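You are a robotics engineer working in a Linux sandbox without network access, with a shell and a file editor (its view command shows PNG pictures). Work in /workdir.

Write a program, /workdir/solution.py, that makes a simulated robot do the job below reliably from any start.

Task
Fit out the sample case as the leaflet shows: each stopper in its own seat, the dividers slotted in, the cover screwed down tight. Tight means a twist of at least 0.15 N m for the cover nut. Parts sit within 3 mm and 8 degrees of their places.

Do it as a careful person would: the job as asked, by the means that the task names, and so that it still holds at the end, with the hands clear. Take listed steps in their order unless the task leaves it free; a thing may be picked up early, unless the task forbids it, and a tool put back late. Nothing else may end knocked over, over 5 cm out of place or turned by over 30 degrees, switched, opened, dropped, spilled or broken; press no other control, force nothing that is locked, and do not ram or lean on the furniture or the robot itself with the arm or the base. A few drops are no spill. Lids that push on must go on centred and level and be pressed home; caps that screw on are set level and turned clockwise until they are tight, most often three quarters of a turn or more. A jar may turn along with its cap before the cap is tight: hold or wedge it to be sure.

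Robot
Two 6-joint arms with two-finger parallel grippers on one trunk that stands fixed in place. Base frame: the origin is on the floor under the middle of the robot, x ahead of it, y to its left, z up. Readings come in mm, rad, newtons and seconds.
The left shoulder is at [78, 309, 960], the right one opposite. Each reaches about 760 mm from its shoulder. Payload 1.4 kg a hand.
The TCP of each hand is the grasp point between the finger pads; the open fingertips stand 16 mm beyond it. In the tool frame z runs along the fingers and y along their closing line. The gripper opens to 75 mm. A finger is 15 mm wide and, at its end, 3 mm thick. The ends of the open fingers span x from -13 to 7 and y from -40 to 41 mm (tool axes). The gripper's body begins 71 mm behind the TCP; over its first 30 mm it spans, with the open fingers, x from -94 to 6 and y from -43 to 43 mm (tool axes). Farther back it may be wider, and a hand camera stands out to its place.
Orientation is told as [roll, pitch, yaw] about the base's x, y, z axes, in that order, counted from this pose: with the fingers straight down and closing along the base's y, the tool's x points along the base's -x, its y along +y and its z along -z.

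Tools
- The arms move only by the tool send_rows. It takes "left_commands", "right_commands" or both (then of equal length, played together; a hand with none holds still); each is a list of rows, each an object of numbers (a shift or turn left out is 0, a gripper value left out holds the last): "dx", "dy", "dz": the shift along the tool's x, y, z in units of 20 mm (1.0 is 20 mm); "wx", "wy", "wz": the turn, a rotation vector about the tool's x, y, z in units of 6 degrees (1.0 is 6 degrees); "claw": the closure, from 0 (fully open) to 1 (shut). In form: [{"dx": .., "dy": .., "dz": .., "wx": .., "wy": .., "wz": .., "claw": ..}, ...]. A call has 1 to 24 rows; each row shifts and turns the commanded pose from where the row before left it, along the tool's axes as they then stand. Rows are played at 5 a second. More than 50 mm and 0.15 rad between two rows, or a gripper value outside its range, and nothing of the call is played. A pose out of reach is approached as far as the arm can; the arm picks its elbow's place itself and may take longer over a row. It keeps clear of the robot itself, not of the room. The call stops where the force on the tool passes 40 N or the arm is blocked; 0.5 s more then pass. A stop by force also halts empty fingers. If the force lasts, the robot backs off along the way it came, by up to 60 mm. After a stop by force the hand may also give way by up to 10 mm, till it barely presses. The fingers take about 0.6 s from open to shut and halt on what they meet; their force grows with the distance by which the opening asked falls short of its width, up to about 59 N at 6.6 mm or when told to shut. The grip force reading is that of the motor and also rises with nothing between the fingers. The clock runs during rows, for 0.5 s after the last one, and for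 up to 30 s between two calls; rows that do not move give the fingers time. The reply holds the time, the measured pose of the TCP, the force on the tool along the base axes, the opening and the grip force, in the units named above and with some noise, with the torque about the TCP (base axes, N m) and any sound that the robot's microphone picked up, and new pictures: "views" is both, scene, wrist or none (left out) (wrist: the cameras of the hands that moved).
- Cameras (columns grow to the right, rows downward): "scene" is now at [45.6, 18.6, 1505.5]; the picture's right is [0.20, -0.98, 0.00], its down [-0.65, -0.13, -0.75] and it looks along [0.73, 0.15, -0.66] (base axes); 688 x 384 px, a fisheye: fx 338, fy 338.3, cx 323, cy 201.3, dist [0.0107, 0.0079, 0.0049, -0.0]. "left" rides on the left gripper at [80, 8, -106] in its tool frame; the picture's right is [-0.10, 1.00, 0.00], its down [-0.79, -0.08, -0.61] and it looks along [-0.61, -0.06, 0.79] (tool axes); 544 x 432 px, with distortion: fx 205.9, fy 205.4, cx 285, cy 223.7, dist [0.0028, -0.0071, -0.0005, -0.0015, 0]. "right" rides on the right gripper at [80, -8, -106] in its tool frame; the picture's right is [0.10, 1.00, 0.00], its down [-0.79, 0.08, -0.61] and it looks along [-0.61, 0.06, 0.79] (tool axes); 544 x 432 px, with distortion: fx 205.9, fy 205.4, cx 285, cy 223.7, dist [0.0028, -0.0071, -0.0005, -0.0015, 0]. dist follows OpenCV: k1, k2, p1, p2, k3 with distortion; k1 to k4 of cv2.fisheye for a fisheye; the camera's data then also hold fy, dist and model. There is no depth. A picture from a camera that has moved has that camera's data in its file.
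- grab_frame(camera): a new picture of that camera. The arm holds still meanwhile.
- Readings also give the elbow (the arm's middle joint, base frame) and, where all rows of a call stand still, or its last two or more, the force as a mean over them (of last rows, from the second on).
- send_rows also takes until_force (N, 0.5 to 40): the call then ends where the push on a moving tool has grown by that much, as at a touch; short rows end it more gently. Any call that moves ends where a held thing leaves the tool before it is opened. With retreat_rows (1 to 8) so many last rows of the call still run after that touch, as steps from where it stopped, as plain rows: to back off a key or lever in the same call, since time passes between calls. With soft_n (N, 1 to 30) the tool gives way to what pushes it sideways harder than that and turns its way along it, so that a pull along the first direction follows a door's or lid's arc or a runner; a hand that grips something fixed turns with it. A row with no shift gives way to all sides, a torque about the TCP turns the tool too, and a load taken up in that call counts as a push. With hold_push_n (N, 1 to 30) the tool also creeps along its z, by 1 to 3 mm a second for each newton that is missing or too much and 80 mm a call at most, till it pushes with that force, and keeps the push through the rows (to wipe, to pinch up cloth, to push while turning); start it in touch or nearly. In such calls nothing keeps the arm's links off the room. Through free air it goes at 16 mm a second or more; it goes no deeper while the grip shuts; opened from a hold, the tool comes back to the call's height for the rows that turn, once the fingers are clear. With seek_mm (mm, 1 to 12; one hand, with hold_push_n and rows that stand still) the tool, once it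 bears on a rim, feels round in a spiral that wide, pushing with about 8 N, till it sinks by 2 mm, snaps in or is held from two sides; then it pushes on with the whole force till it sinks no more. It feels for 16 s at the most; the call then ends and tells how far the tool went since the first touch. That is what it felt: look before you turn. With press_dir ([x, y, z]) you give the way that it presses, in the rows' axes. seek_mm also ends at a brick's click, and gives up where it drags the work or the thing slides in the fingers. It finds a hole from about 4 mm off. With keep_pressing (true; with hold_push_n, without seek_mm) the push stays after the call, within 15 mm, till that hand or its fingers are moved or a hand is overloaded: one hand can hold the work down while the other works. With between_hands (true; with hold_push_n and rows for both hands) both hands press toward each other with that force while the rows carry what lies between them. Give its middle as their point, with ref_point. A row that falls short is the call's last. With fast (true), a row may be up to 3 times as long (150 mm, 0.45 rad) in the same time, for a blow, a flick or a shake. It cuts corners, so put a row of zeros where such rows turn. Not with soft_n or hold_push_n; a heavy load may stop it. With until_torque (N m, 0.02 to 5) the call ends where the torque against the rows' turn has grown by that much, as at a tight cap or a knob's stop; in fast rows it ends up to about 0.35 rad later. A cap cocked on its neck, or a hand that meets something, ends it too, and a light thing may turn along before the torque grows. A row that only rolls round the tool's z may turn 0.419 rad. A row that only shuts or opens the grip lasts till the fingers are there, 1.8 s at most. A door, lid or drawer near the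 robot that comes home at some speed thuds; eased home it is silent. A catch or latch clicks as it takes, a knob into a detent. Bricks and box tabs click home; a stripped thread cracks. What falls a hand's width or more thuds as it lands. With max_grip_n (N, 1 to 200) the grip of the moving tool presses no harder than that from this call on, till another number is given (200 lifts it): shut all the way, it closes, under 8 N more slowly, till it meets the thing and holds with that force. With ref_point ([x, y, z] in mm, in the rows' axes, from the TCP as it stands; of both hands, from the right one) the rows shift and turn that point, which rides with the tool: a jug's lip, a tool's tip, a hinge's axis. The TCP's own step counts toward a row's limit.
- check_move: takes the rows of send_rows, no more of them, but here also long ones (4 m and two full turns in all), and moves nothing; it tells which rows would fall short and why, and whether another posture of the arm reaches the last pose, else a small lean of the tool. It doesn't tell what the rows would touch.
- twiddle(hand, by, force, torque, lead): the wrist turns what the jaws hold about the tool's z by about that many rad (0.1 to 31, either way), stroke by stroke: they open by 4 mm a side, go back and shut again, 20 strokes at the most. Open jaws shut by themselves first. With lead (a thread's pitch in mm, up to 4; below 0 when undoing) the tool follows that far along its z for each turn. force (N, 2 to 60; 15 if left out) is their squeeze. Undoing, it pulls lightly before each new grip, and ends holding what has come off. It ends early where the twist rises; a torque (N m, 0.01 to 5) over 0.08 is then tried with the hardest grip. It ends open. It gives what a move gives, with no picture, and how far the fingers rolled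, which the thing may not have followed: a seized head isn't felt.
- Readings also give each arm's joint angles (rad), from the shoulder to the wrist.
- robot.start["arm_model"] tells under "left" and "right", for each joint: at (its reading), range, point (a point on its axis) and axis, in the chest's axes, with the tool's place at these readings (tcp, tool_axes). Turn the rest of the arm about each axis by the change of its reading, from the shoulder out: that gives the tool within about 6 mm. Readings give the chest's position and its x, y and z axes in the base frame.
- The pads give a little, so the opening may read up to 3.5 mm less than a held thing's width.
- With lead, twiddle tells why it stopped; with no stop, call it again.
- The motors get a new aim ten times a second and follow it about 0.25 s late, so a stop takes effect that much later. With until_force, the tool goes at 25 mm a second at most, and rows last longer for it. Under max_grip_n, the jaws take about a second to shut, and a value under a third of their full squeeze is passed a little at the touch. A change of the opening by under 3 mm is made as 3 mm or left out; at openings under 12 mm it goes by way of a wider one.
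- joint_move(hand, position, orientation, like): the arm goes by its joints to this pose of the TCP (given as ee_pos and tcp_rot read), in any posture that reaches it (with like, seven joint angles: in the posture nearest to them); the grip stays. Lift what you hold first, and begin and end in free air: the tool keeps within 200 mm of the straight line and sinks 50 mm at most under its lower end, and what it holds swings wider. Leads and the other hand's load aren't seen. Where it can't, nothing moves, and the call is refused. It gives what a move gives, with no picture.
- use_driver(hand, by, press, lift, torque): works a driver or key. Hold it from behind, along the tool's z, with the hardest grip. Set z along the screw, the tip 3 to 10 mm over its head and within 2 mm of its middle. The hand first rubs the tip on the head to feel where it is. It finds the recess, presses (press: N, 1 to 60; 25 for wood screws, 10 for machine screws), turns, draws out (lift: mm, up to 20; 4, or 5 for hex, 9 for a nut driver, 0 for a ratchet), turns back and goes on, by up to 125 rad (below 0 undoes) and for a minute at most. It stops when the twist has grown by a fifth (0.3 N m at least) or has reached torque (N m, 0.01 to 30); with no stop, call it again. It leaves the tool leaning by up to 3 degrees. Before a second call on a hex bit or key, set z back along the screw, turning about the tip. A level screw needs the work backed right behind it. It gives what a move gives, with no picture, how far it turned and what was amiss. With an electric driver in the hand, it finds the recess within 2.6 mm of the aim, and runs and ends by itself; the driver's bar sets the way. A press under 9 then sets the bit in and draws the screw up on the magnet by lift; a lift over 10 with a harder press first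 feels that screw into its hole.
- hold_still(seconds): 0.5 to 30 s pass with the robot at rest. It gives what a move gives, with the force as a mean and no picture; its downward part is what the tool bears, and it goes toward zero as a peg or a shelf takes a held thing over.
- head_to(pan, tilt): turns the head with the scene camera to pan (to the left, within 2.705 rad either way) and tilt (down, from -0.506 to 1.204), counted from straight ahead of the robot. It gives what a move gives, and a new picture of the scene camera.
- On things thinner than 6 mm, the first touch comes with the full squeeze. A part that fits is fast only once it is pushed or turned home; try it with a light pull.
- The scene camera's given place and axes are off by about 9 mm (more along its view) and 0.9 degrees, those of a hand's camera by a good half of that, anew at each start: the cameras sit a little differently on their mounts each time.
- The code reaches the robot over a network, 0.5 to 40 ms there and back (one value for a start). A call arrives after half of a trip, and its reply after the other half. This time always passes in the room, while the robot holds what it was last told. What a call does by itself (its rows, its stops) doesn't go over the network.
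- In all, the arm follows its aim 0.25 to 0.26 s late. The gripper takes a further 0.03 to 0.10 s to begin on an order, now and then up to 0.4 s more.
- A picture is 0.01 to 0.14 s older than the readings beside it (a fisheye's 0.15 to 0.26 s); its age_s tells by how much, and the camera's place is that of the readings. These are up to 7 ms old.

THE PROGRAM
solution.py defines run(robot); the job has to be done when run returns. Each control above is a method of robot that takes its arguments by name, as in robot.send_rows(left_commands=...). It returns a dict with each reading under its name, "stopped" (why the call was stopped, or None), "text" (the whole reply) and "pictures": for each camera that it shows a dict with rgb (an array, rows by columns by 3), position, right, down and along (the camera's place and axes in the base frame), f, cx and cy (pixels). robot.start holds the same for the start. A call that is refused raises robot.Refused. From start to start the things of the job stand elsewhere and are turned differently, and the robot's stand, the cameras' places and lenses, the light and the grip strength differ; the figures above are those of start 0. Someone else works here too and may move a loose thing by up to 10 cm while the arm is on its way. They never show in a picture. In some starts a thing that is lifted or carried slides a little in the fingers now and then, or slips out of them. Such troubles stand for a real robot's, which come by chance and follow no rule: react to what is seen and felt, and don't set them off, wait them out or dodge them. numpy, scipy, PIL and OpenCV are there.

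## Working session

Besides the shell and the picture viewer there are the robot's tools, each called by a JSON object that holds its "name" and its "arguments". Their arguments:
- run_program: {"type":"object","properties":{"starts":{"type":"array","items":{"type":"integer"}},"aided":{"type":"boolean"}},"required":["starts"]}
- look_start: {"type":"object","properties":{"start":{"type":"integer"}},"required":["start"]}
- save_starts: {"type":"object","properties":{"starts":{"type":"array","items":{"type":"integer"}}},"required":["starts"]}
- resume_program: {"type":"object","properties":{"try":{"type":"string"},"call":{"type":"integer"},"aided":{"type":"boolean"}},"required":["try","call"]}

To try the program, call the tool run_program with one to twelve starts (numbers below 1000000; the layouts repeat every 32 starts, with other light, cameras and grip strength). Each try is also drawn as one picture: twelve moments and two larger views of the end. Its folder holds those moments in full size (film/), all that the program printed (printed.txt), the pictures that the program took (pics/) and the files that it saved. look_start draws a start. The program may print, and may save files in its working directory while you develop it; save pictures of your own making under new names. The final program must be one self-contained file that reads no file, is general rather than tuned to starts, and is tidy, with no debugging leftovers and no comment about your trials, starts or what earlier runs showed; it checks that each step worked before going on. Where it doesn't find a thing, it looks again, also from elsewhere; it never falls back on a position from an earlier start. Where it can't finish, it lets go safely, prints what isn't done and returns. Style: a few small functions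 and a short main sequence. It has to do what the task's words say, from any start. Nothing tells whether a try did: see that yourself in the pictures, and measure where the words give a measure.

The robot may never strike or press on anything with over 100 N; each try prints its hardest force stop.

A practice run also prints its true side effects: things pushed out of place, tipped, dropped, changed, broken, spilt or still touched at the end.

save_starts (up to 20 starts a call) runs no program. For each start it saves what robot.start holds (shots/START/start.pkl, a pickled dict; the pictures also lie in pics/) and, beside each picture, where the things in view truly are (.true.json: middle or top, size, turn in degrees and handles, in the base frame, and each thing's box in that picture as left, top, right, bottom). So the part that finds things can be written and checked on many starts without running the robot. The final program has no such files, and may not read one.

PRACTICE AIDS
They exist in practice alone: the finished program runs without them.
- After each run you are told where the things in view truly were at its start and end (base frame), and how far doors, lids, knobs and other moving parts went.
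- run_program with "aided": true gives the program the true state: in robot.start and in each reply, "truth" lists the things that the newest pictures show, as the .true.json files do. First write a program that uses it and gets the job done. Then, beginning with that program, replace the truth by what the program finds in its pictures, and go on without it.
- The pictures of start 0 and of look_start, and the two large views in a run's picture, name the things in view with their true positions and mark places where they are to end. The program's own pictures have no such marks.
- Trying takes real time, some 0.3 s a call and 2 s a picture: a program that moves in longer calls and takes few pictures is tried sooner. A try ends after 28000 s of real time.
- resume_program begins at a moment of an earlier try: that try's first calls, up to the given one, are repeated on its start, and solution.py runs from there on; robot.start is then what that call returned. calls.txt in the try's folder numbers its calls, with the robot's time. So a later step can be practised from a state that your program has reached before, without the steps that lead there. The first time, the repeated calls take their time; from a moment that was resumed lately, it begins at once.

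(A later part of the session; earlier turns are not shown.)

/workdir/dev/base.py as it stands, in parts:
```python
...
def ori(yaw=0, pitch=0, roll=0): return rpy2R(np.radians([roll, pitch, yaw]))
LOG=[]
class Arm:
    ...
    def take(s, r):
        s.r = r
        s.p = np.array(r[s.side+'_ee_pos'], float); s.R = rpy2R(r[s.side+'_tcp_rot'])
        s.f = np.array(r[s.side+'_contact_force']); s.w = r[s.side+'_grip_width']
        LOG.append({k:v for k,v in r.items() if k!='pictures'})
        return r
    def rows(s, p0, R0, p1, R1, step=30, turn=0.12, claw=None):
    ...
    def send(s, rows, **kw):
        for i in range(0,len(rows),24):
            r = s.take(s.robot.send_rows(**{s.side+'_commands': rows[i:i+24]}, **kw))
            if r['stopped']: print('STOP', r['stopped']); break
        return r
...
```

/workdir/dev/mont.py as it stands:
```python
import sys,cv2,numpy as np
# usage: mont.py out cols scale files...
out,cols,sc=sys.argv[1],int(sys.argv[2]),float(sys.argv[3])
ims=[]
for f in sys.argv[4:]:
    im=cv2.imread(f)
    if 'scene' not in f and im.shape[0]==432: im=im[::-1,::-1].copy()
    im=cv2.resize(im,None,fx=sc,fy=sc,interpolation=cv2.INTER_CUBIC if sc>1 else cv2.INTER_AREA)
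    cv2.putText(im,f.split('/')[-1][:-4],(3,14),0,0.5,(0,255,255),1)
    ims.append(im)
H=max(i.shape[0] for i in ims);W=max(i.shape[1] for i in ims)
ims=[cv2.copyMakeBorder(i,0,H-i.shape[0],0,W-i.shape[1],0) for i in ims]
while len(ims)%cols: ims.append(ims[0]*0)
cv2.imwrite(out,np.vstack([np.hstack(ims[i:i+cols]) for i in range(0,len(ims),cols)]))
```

View /workdir/tmp/a.png

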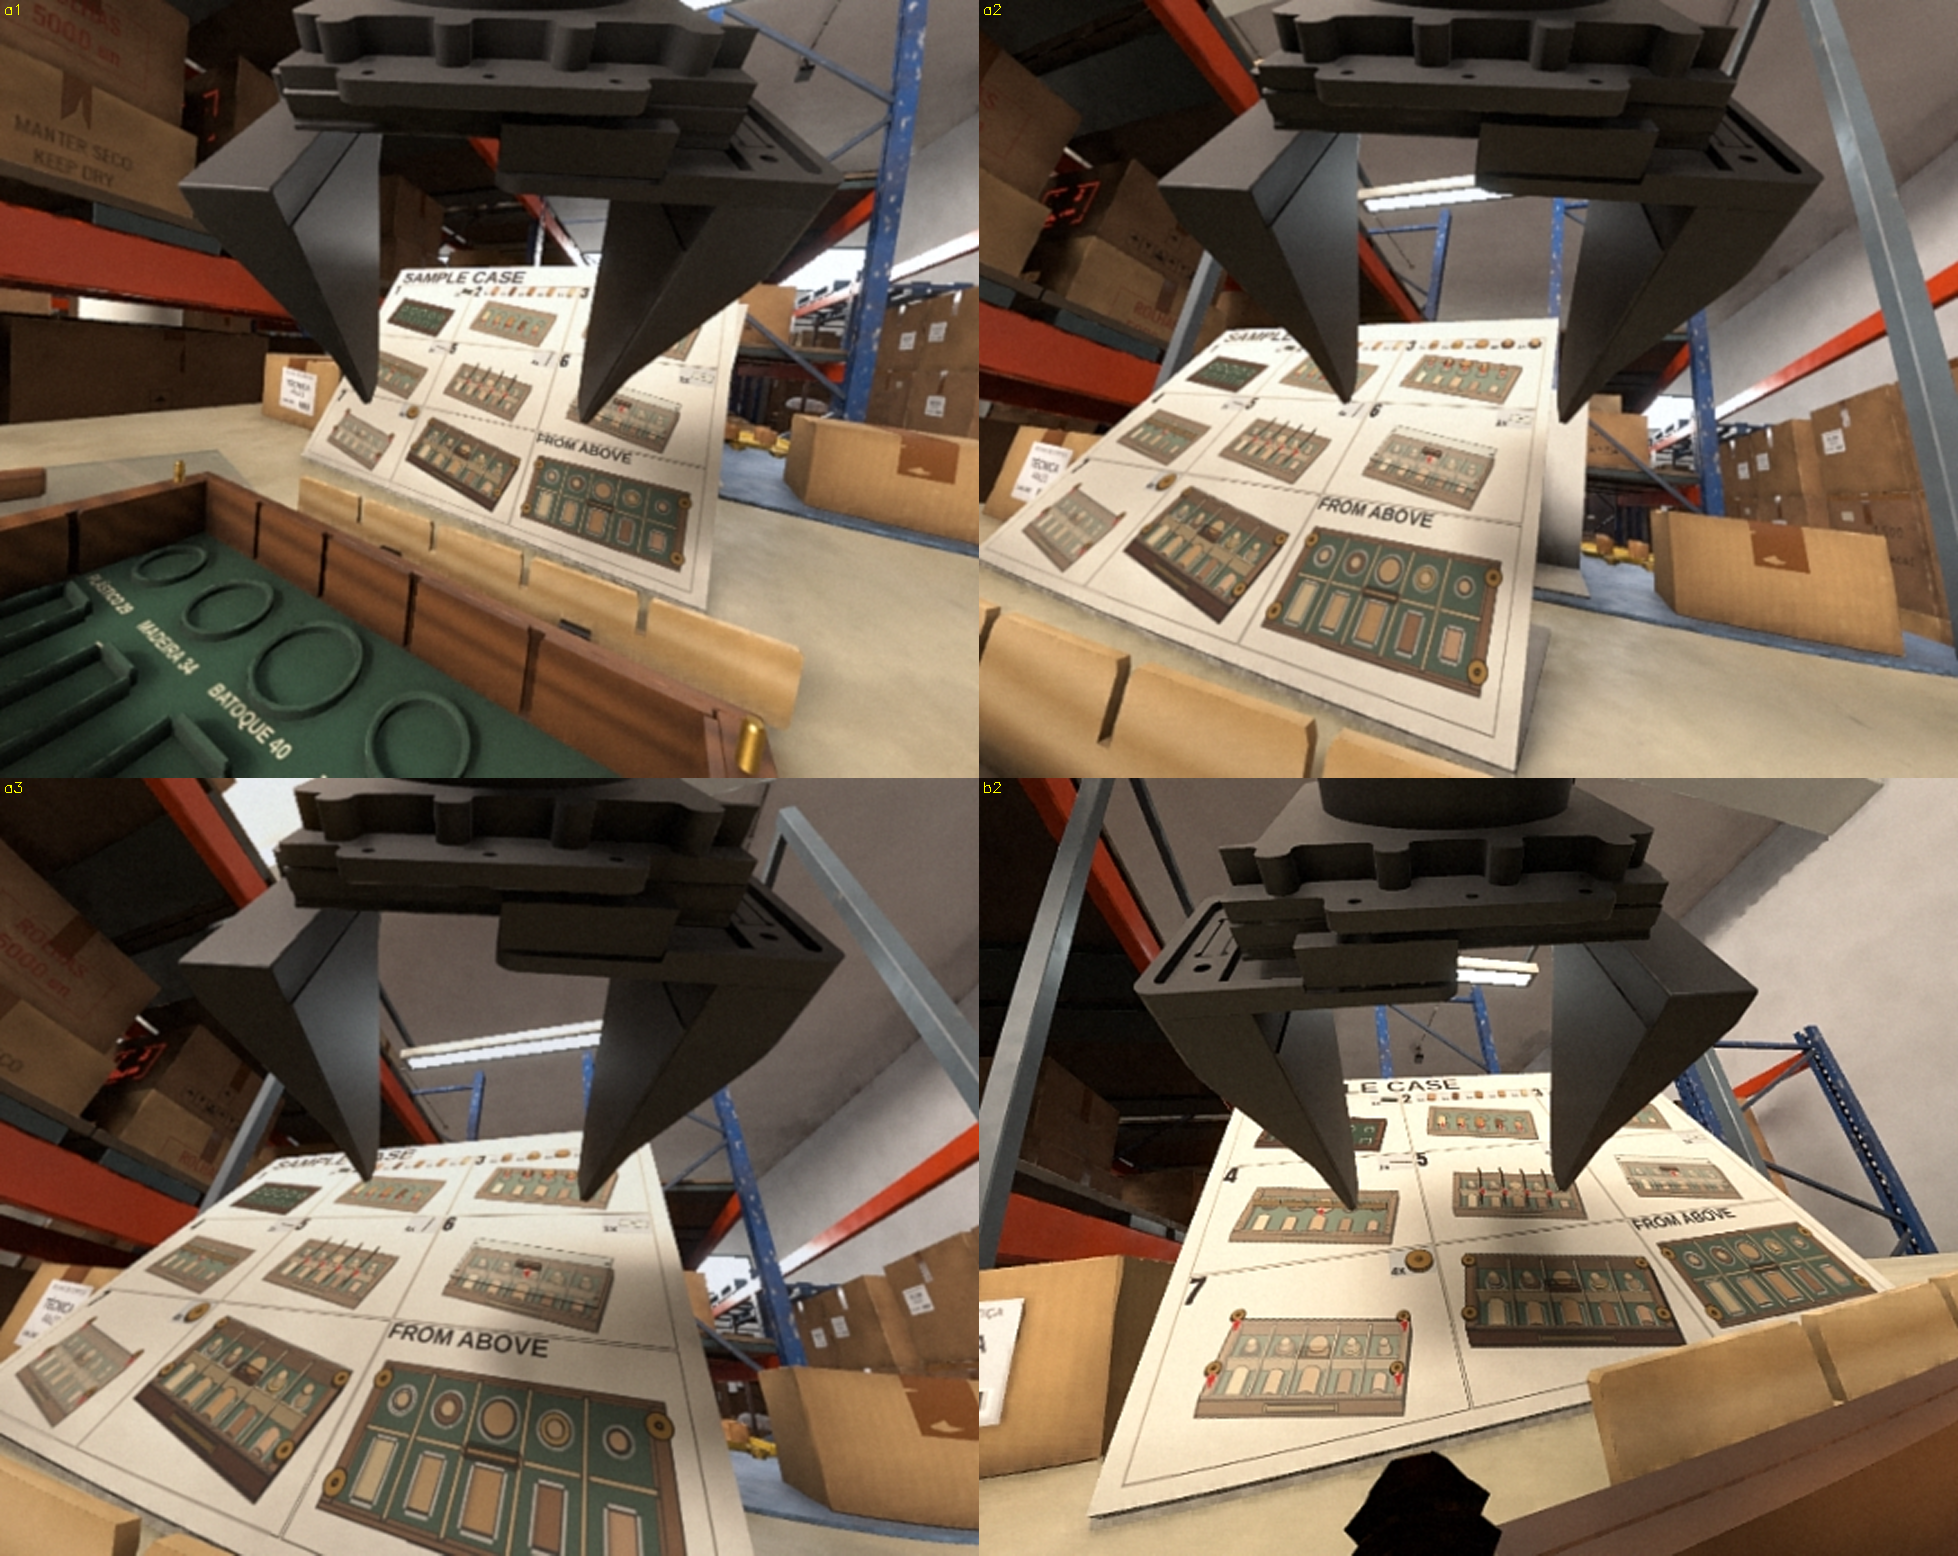

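View /workdir/tmp/b.png

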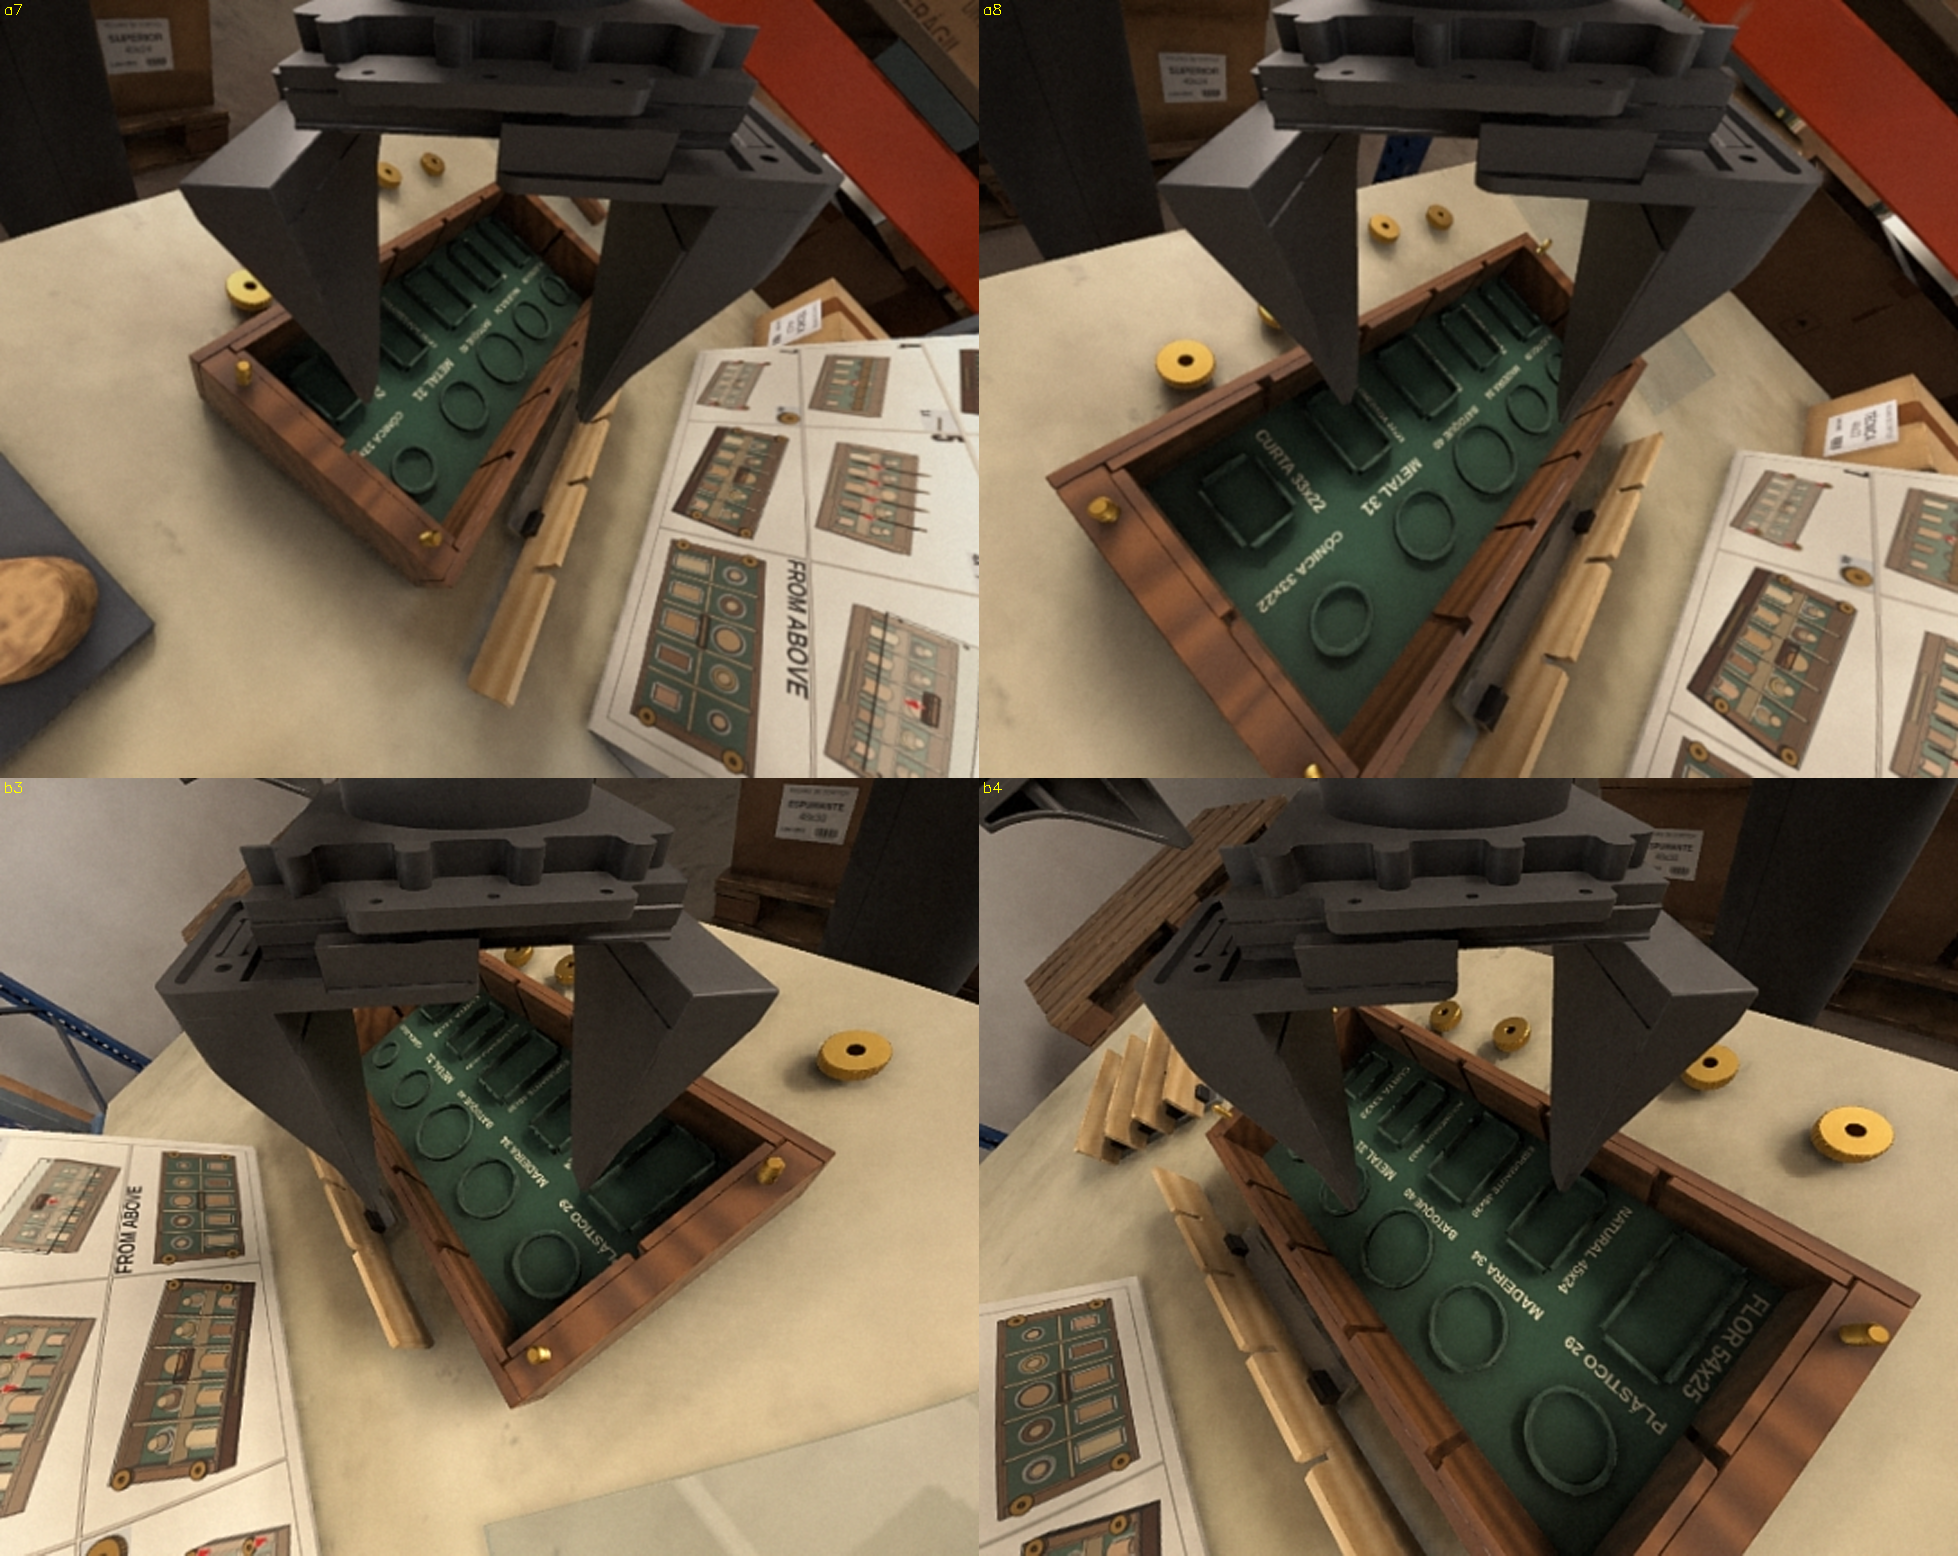

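```bash
cd /workdir; P=runs/005_start0; python3 dev/mont.py tmp/a.png 2 1.8 $P/a13.png $P/a14.png $P/a15.png $P/a4.png;  python3 dev/mont.py tmp/b.png 2 1.8 $P/a10.png $P/b7.png $P/b8.png $P/b9.png
```

```text
(no output)
```

View /workdir/tmp/a.png

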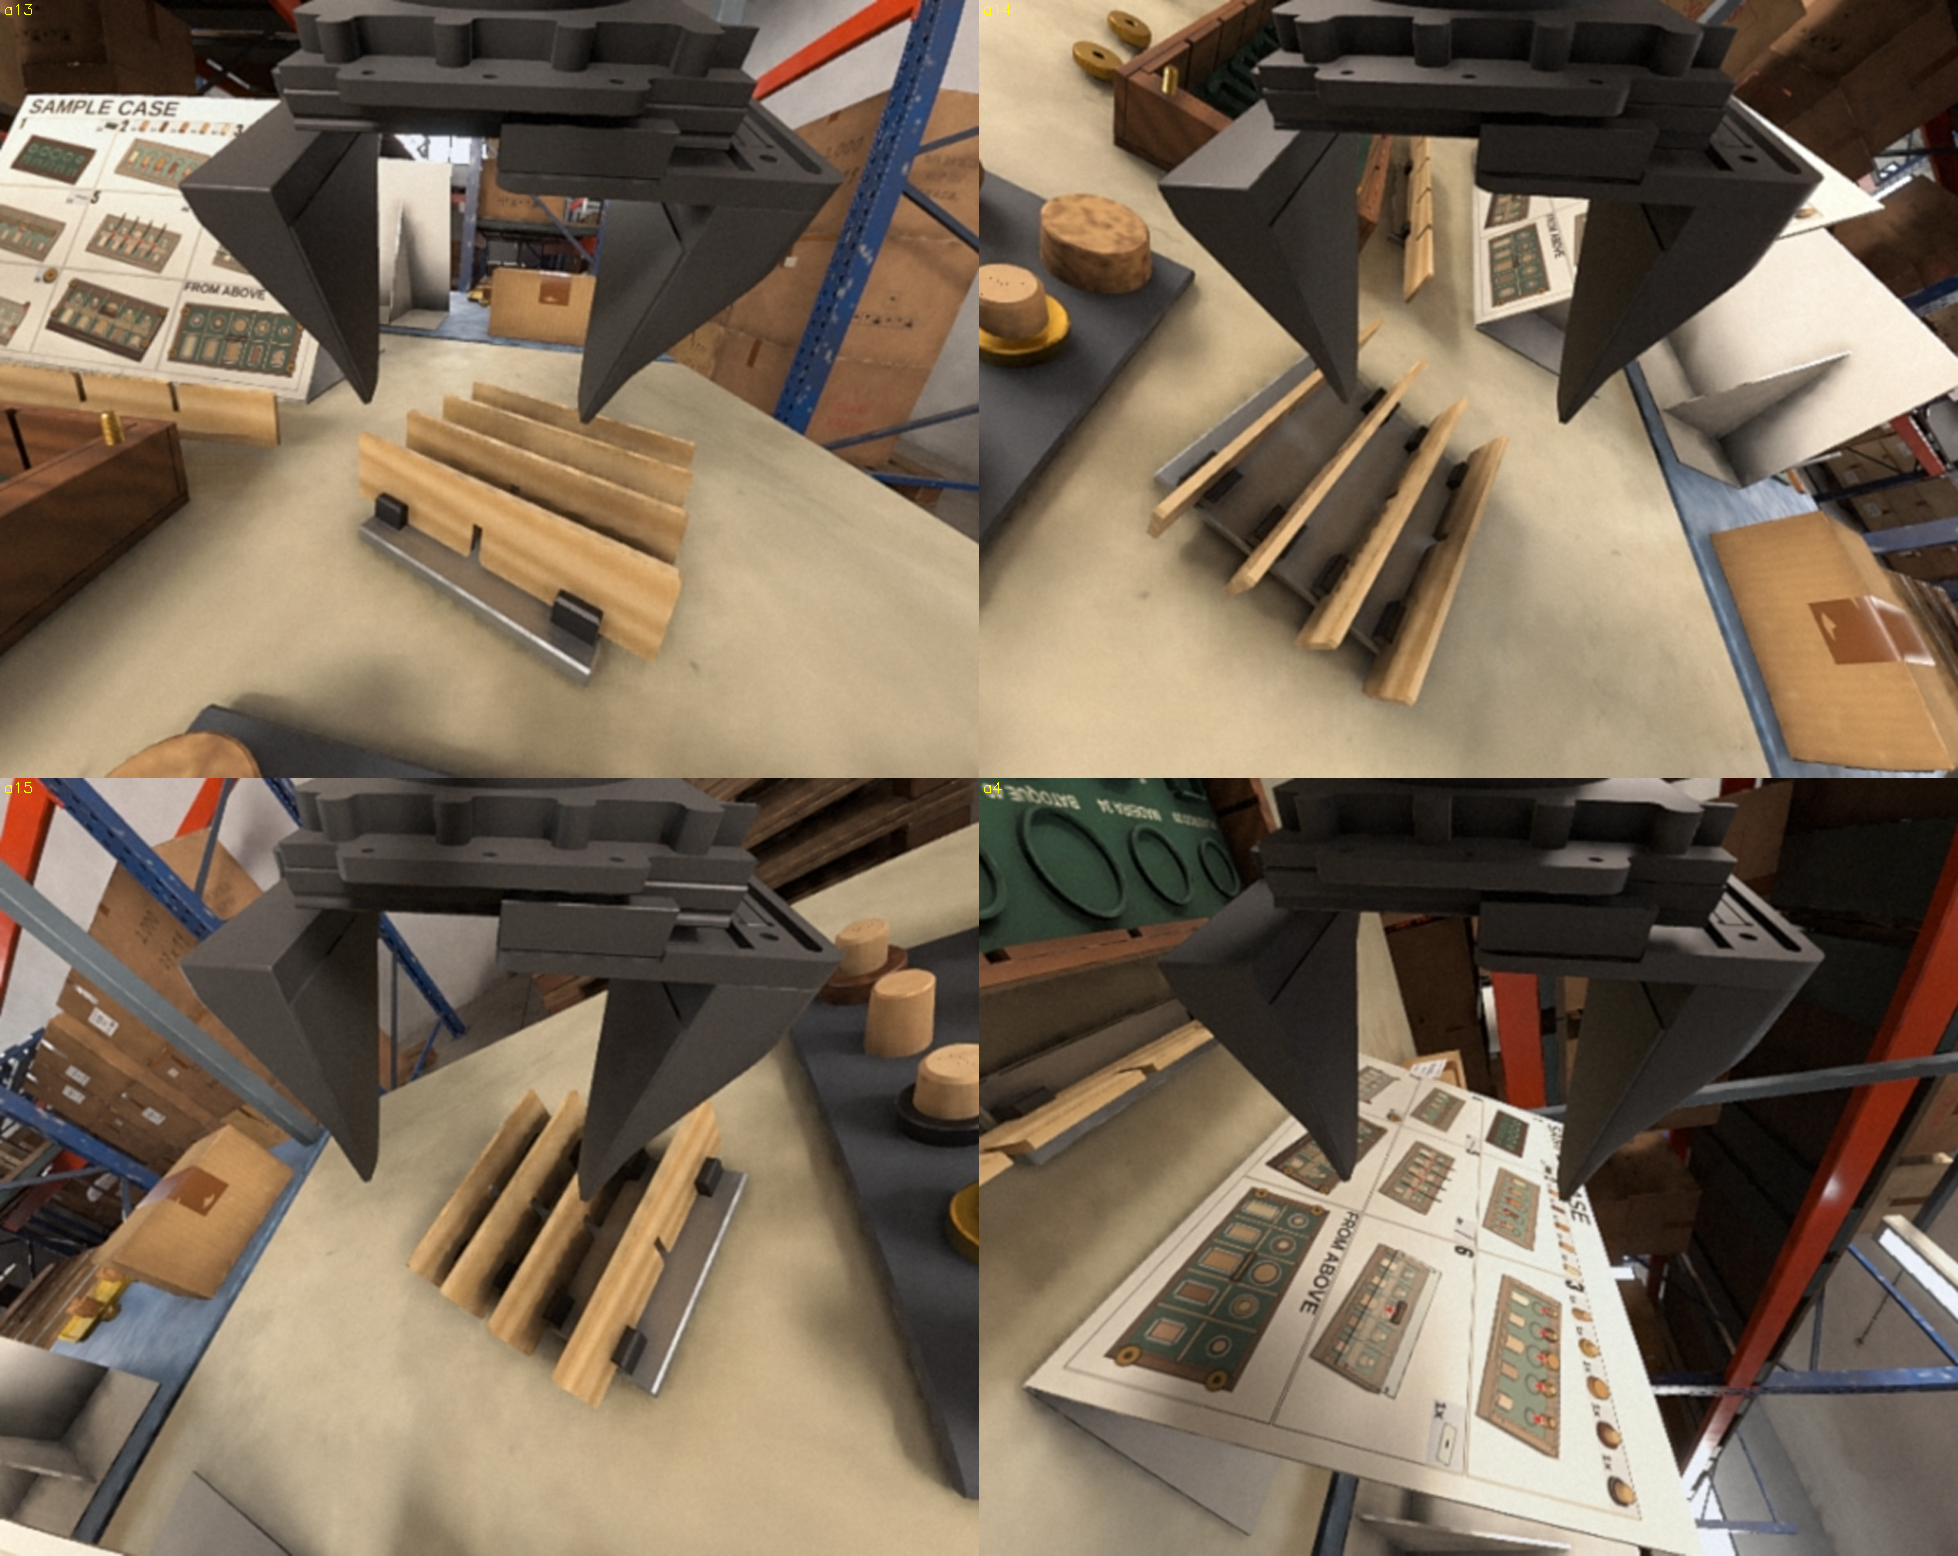

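View /workdir/tmp/b.png

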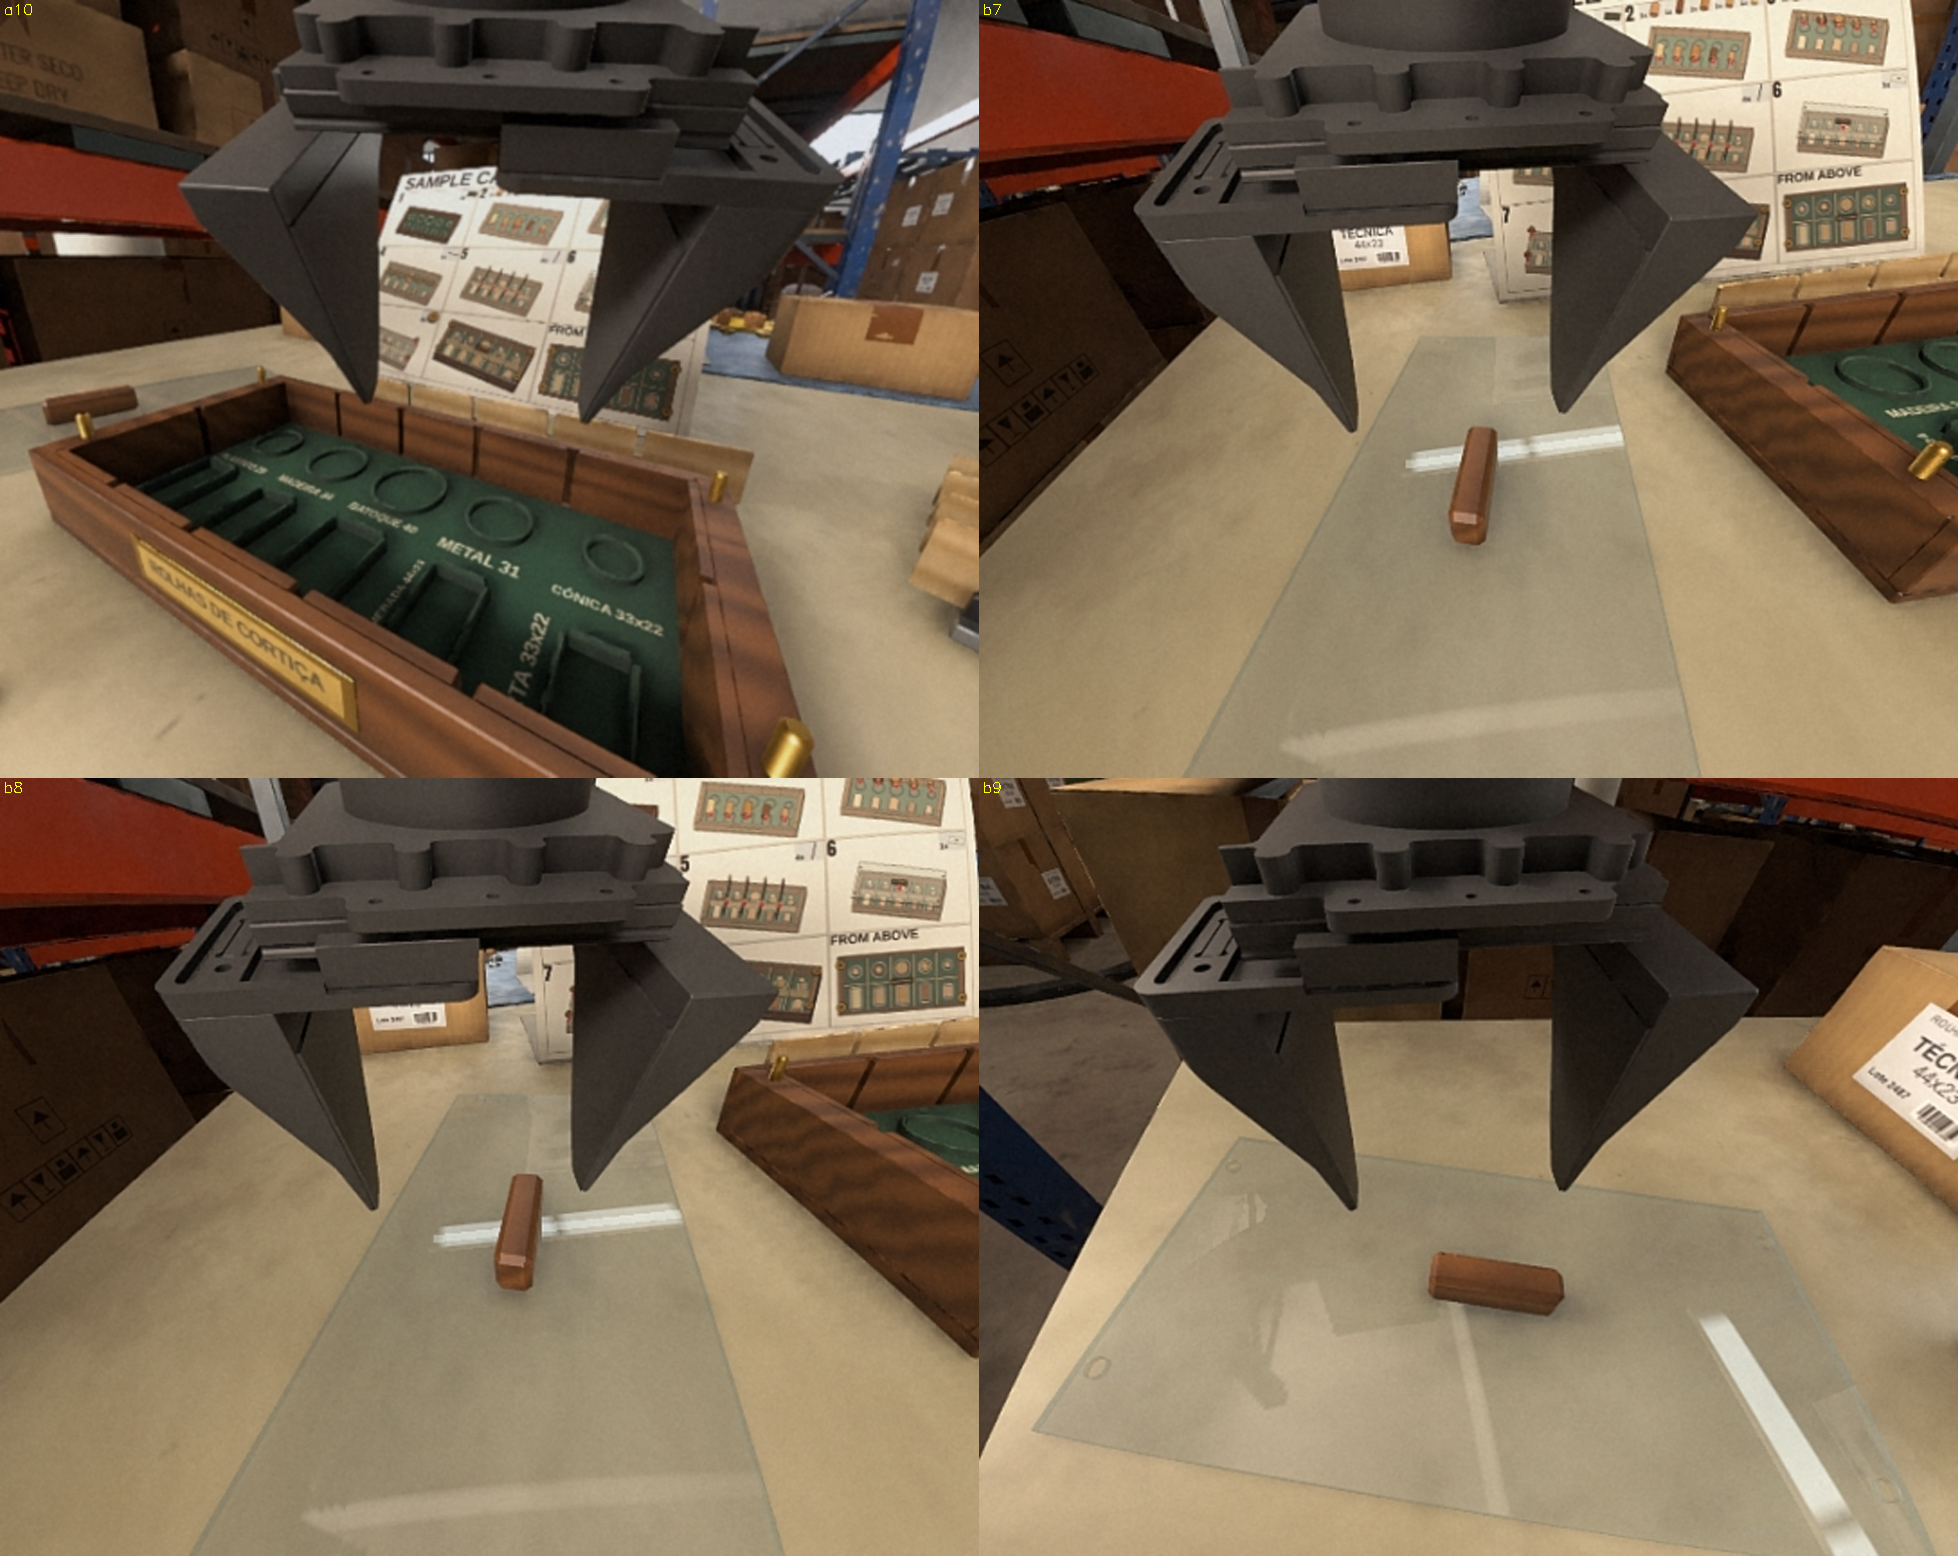

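```bash
cd /workdir && cat > dev/e3.py <<'EOF'
def aim(side, p, tilt, roll=0, az=None):
    b=np.array([60,300 if side=='left' else -300])
    if az is None: az=np.degrees(np.arctan2(p[1]-b[1],p[0]-b[0]))
    return ori(az,-tilt)@Rot.from_euler('z',-roll,degrees=True).as_matrix()
np.set_printoptions(suppress=True,precision=2,linewidth=200)
def run(robot):
    a=Arm(robot,'right')
    cp,cR=a.p.copy(),a.R.copy()
    def mv(p,R=None,hold=0,tag='',step=30,**kw):
        nonlocal cp,cR
        R=cR if R is None else R
        r=a.send(a.rows(cp,cR,np.array(p,float),R,step=step)+[{}]*hold,**kw); cp,cR=np.array(p,float),R
        print(tag,'t',r['t'],'cmd',cp,'err',a.p-cp,np.degrees(Rot.from_matrix(a.R@cR.T).as_rotvec()),'f',a.f,np.array(r['right_joint angles'])[[0,1,3,4,5,6]],r['stopped'])
    R=aim('right',[500,-250],15,0)
    mv([500,-250,870],R,tag='big')
    for i in range(4): mv(cp,tag='hold')
    for ax in range(3):
        for d in [1]*6+[-1]*10+[3,3,-3,-3,10,-10]:
            e=np.zeros(3); e[ax]=d
            mv(cp+e,tag=f'ax{ax} {d:+}')
    for i in range(3):
        mv(cp+[0,0,-40],tag='down',hold=2); mv(cp,tag='hold'); mv(cp+[0,0,40],tag='up',hold=2); mv(cp,tag='hold')
    r=a.take(robot.hold_still(seconds=5)); print(a.p-cp)
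    pickle.dump(LOG,open('log.pkl','wb'))
EOF
cat dev/base.py dev/e3.py > solution.py
```

```text
(no output)
```

{"name": "run_program", "arguments": {"starts": [0], "aided": true}}

```text
start 0: the program ran to its end; ended at 71 s after 84 calls; force stops 0; side effects: none; picture: runs/006_start0/film.png
truly, at the start (base frame, mm): sample case middle [582.0, 12.0, 770.0], turned -90.0 degrees; long wine cork middle [457.0, -399.0, 760.0], turned -95.0 degrees; natural wine cork middle [470.0, -246.0, 760.0], turned -95.0 degrees; fat sparkling cork middle [452.0, -450.0, 763.0], turned -95.0 degrees; dark granule cork middle [465.0, -297.0, 759.0], turned -95.0 degrees; short wine cork middle [461.0, -348.0, 759.0], turned -95.0 degrees; plastic-top stopper middle [533.0, -354.0, 764.0], turned -95.0 degrees; wood-top stopper middle [524.0, -456.0, 765.0], turned -95.0 degrees; jar bung middle [542.0, -253.0, 760.0], turned -95.0 degrees; metal-top stopper middle [537.0, -303.0, 764.0], turned -95.0 degrees; tapered flask cork middle [528.0, -405.0, 764.0], turned -95.0 degrees; long divider middle [705.0, -27.0, 766.0], turned -88.0 degrees; short divider middle [642.0, -307.0, 766.0], turned -118.0 degrees; short divider middle [673.0, -324.0, 766.0], turned -118.0 degrees; short divider middle [705.0, -341.0, 766.0], turned -118.0 degrees; short divider middle [737.0, -358.0, 766.0], turned -118.0 degrees
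truly, at the end (base frame, mm): sample case middle [582.0, 12.0, 770.0], turned -90.0 degrees; long wine cork middle [457.0, -399.0, 760.0], turned -95.0 degrees; natural wine cork middle [470.0, -246.0, 760.0], turned -95.0 degrees; fat sparkling cork middle [452.0, -450.0, 763.0], turned -95.0 degrees; dark granule cork middle [465.0, -297.0, 759.0], turned -95.0 degrees; short wine cork middle [461.0, -348.0, 759.0], turned -95.0 degrees; plastic-top stopper middle [533.0, -354.0, 764.0], turned -95.0 degrees; wood-top stopper middle [524.0, -456.0, 765.0], turned -95.0 degrees; jar bung middle [542.0, -253.0, 760.0], turned -95.0 degrees; metal-top stopper middle [537.0, -303.0, 764.0], turned -95.0 degrees; tapered flask cork middle [528.0, -405.0, 764.0], turned -95.0 degrees; long divider middle [705.0, -27.0, 766.0], turned -88.0 degrees; short divider middle [642.0, -307.0, 766.0], turned -118.0 degrees; short divider middle [673.0, -324.0, 766.0], turned -118.0 degrees; short divider middle [705.0, -341.0, 766.0], turned -118.0 degrees; short divider middle [737.0, -358.0, 766.0], turned -118.0 degrees
 0.01] f [ 3.   0.8 -0.1] [0.11 0.64 1.43 0.82 1.57 0.  ] None
ax2 +3 t 50.0 cmd [ 496. -254.  869.] err [-0.7  3.6 -6.8] [0.2  0.7  0.01] f [3.4 0.8 0. ] [0.11 0.64 1.43 0.82 1.57 0.  ] None
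ax2 +3 t 50.8 cmd [ 496. -254.  872.] err [-0.7  3.6 -9.6] [0.2  0.7  0.01] f [ 1.7 -0.3 -0.8] [0.11 0.64 1.43 0.82 1.57 0.  ] None
ax2 -3 t 51.5 cmd [ 496. -254.  869.] err [-0.6  2.8 -6.7] [ 0.2   0.7  -0.11] f [2.2 0.6 0.3] [0.11 0.64 1.43 0.82 1.57 0.  ] None
ax2 -3 t 52.2 cmd [ 496. -254.  866.] err [-0.7  2.8 -3.9] [ 0.19  0.82 -0.11] f [3.3 0.7 0.5] [0.11 0.64 1.43 0.82 1.57 0.  ] None
ax2 +10 t 52.9 cmd [ 496. -254.  876.] err [ -2.4   2.7 -13.7] [ 0.16  1.1  -0.11] f [ 1.5  0.6 -1.4] [0.11 0.64 1.43 0.83 1.57 0.  ] None
ax2 -10 t 53.6 cmd [ 496. -254.  866.] err [-1.6  2.8 -4.3] [ 0.17  0.93 -0.11] f [3.5 0.7 0.3] [0.11 0.64 1.44 0.82 1.57 0.  ] None
down t 55.0 cmd [ 496. -254.  826.] err [ 2.4  3.3 11. ] [ 0.41 -1.18 -0.1 ] f [-0.2  0.2  1.3] [0.11 0.65 1.52 0.68 1.57 0.  ] None
hold t 55.7 cmd [ 496. -254.  826.] err [ 2.8  3.3 11.1] [ 0.42 -1.23 -0.1 ] f [0.3 0.8 1.3] [0.11 0.65 1.52 0.68 1.57 0.  ] None
up t 57.0 cmd [ 496. -254.  866.] err [ -7.    2.2 -15.6] [ 0.09  1.73 -0.11] f [-0.2  0.2 -1.3] [0.11 0.65 1.47 0.79 1.57 0.  ] None
hold t 57.7 cmd [ 496. -254.  866.] err [ -7.2   2.2 -15.6] [ 0.07  1.84 -0.11] f [ 0.1  0.2 -1.5] [0.11 0.65 1.47 0.79 1.57 0.  ] None
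down t 59.0 cmd [ 496. -254.  826.] err [0.6 3.  9.8] [ 0.41 -1.18 -0.1 ] f [0.1 1.1 1.2] [0.11 0.65 1.53 0.68 1.57 0.  ] None
hold t 59.8 cmd [ 496. -254.  826.] err [0.7 3.  9.8] [ 0.42 -1.29 -0.1 ] f [-0.2  0.7  0.4] [0.11 0.65 1.53 0.68 1.57 0.  ] None
up t 61.1 cmd [ 496. -254.  866.] err [ -6.7   1.7 -14.2] [ 0.1   1.61 -0.11] f [-0.5  0.3 -1.5] [ 0.11  0.64  1.47  0.79  1.57 -0.  ] None
hold t 61.8 cmd [ 496. -254.  866.] err [ -6.8   1.7 -14.2] [ 0.09  1.73 -0.11] f [ 0.7 -0.1 -1. ] [ 0.11  0.64  1.47  0.79  1.57 -0.  ] None
down t 63.1 cmd [ 496. -254.  826.] err [2.4 3.  9.9] [ 0.41 -1.18 -0.1 ] f [0.6 1.1 1.2] [ 0.11  0.66  1.52  0.68  1.57 -0.  ] None
hold t 63.8 cmd [ 496. -254.  826.] err [2.6 3.  9.9] [ 0.42 -1.29 -0.1 ] f [0.2 0.  0.7] [ 0.11  0.66  1.52  0.68  1.57 -0.  ] None
up t 65.1 cmd [ 496. -254.  866.] err [ -7.7   1.8 -15. ] [ 0.1   1.61 -0.11] f [ 0.1  1.  -0.9] [ 0.11  0.64  1.48  0.79  1.57 -0.  ] None
hold t 65.8 cmd [ 496. -254.  866.] err [ -8.5   1.7 -14.7] [ 0.07  1.84 -0.11] f [ 0.1  0.3 -2.3] [ 0.11  0.64  1.48  0.79  1.57 -0.  ] None
[ -8.5   1.7 -14.7]
```

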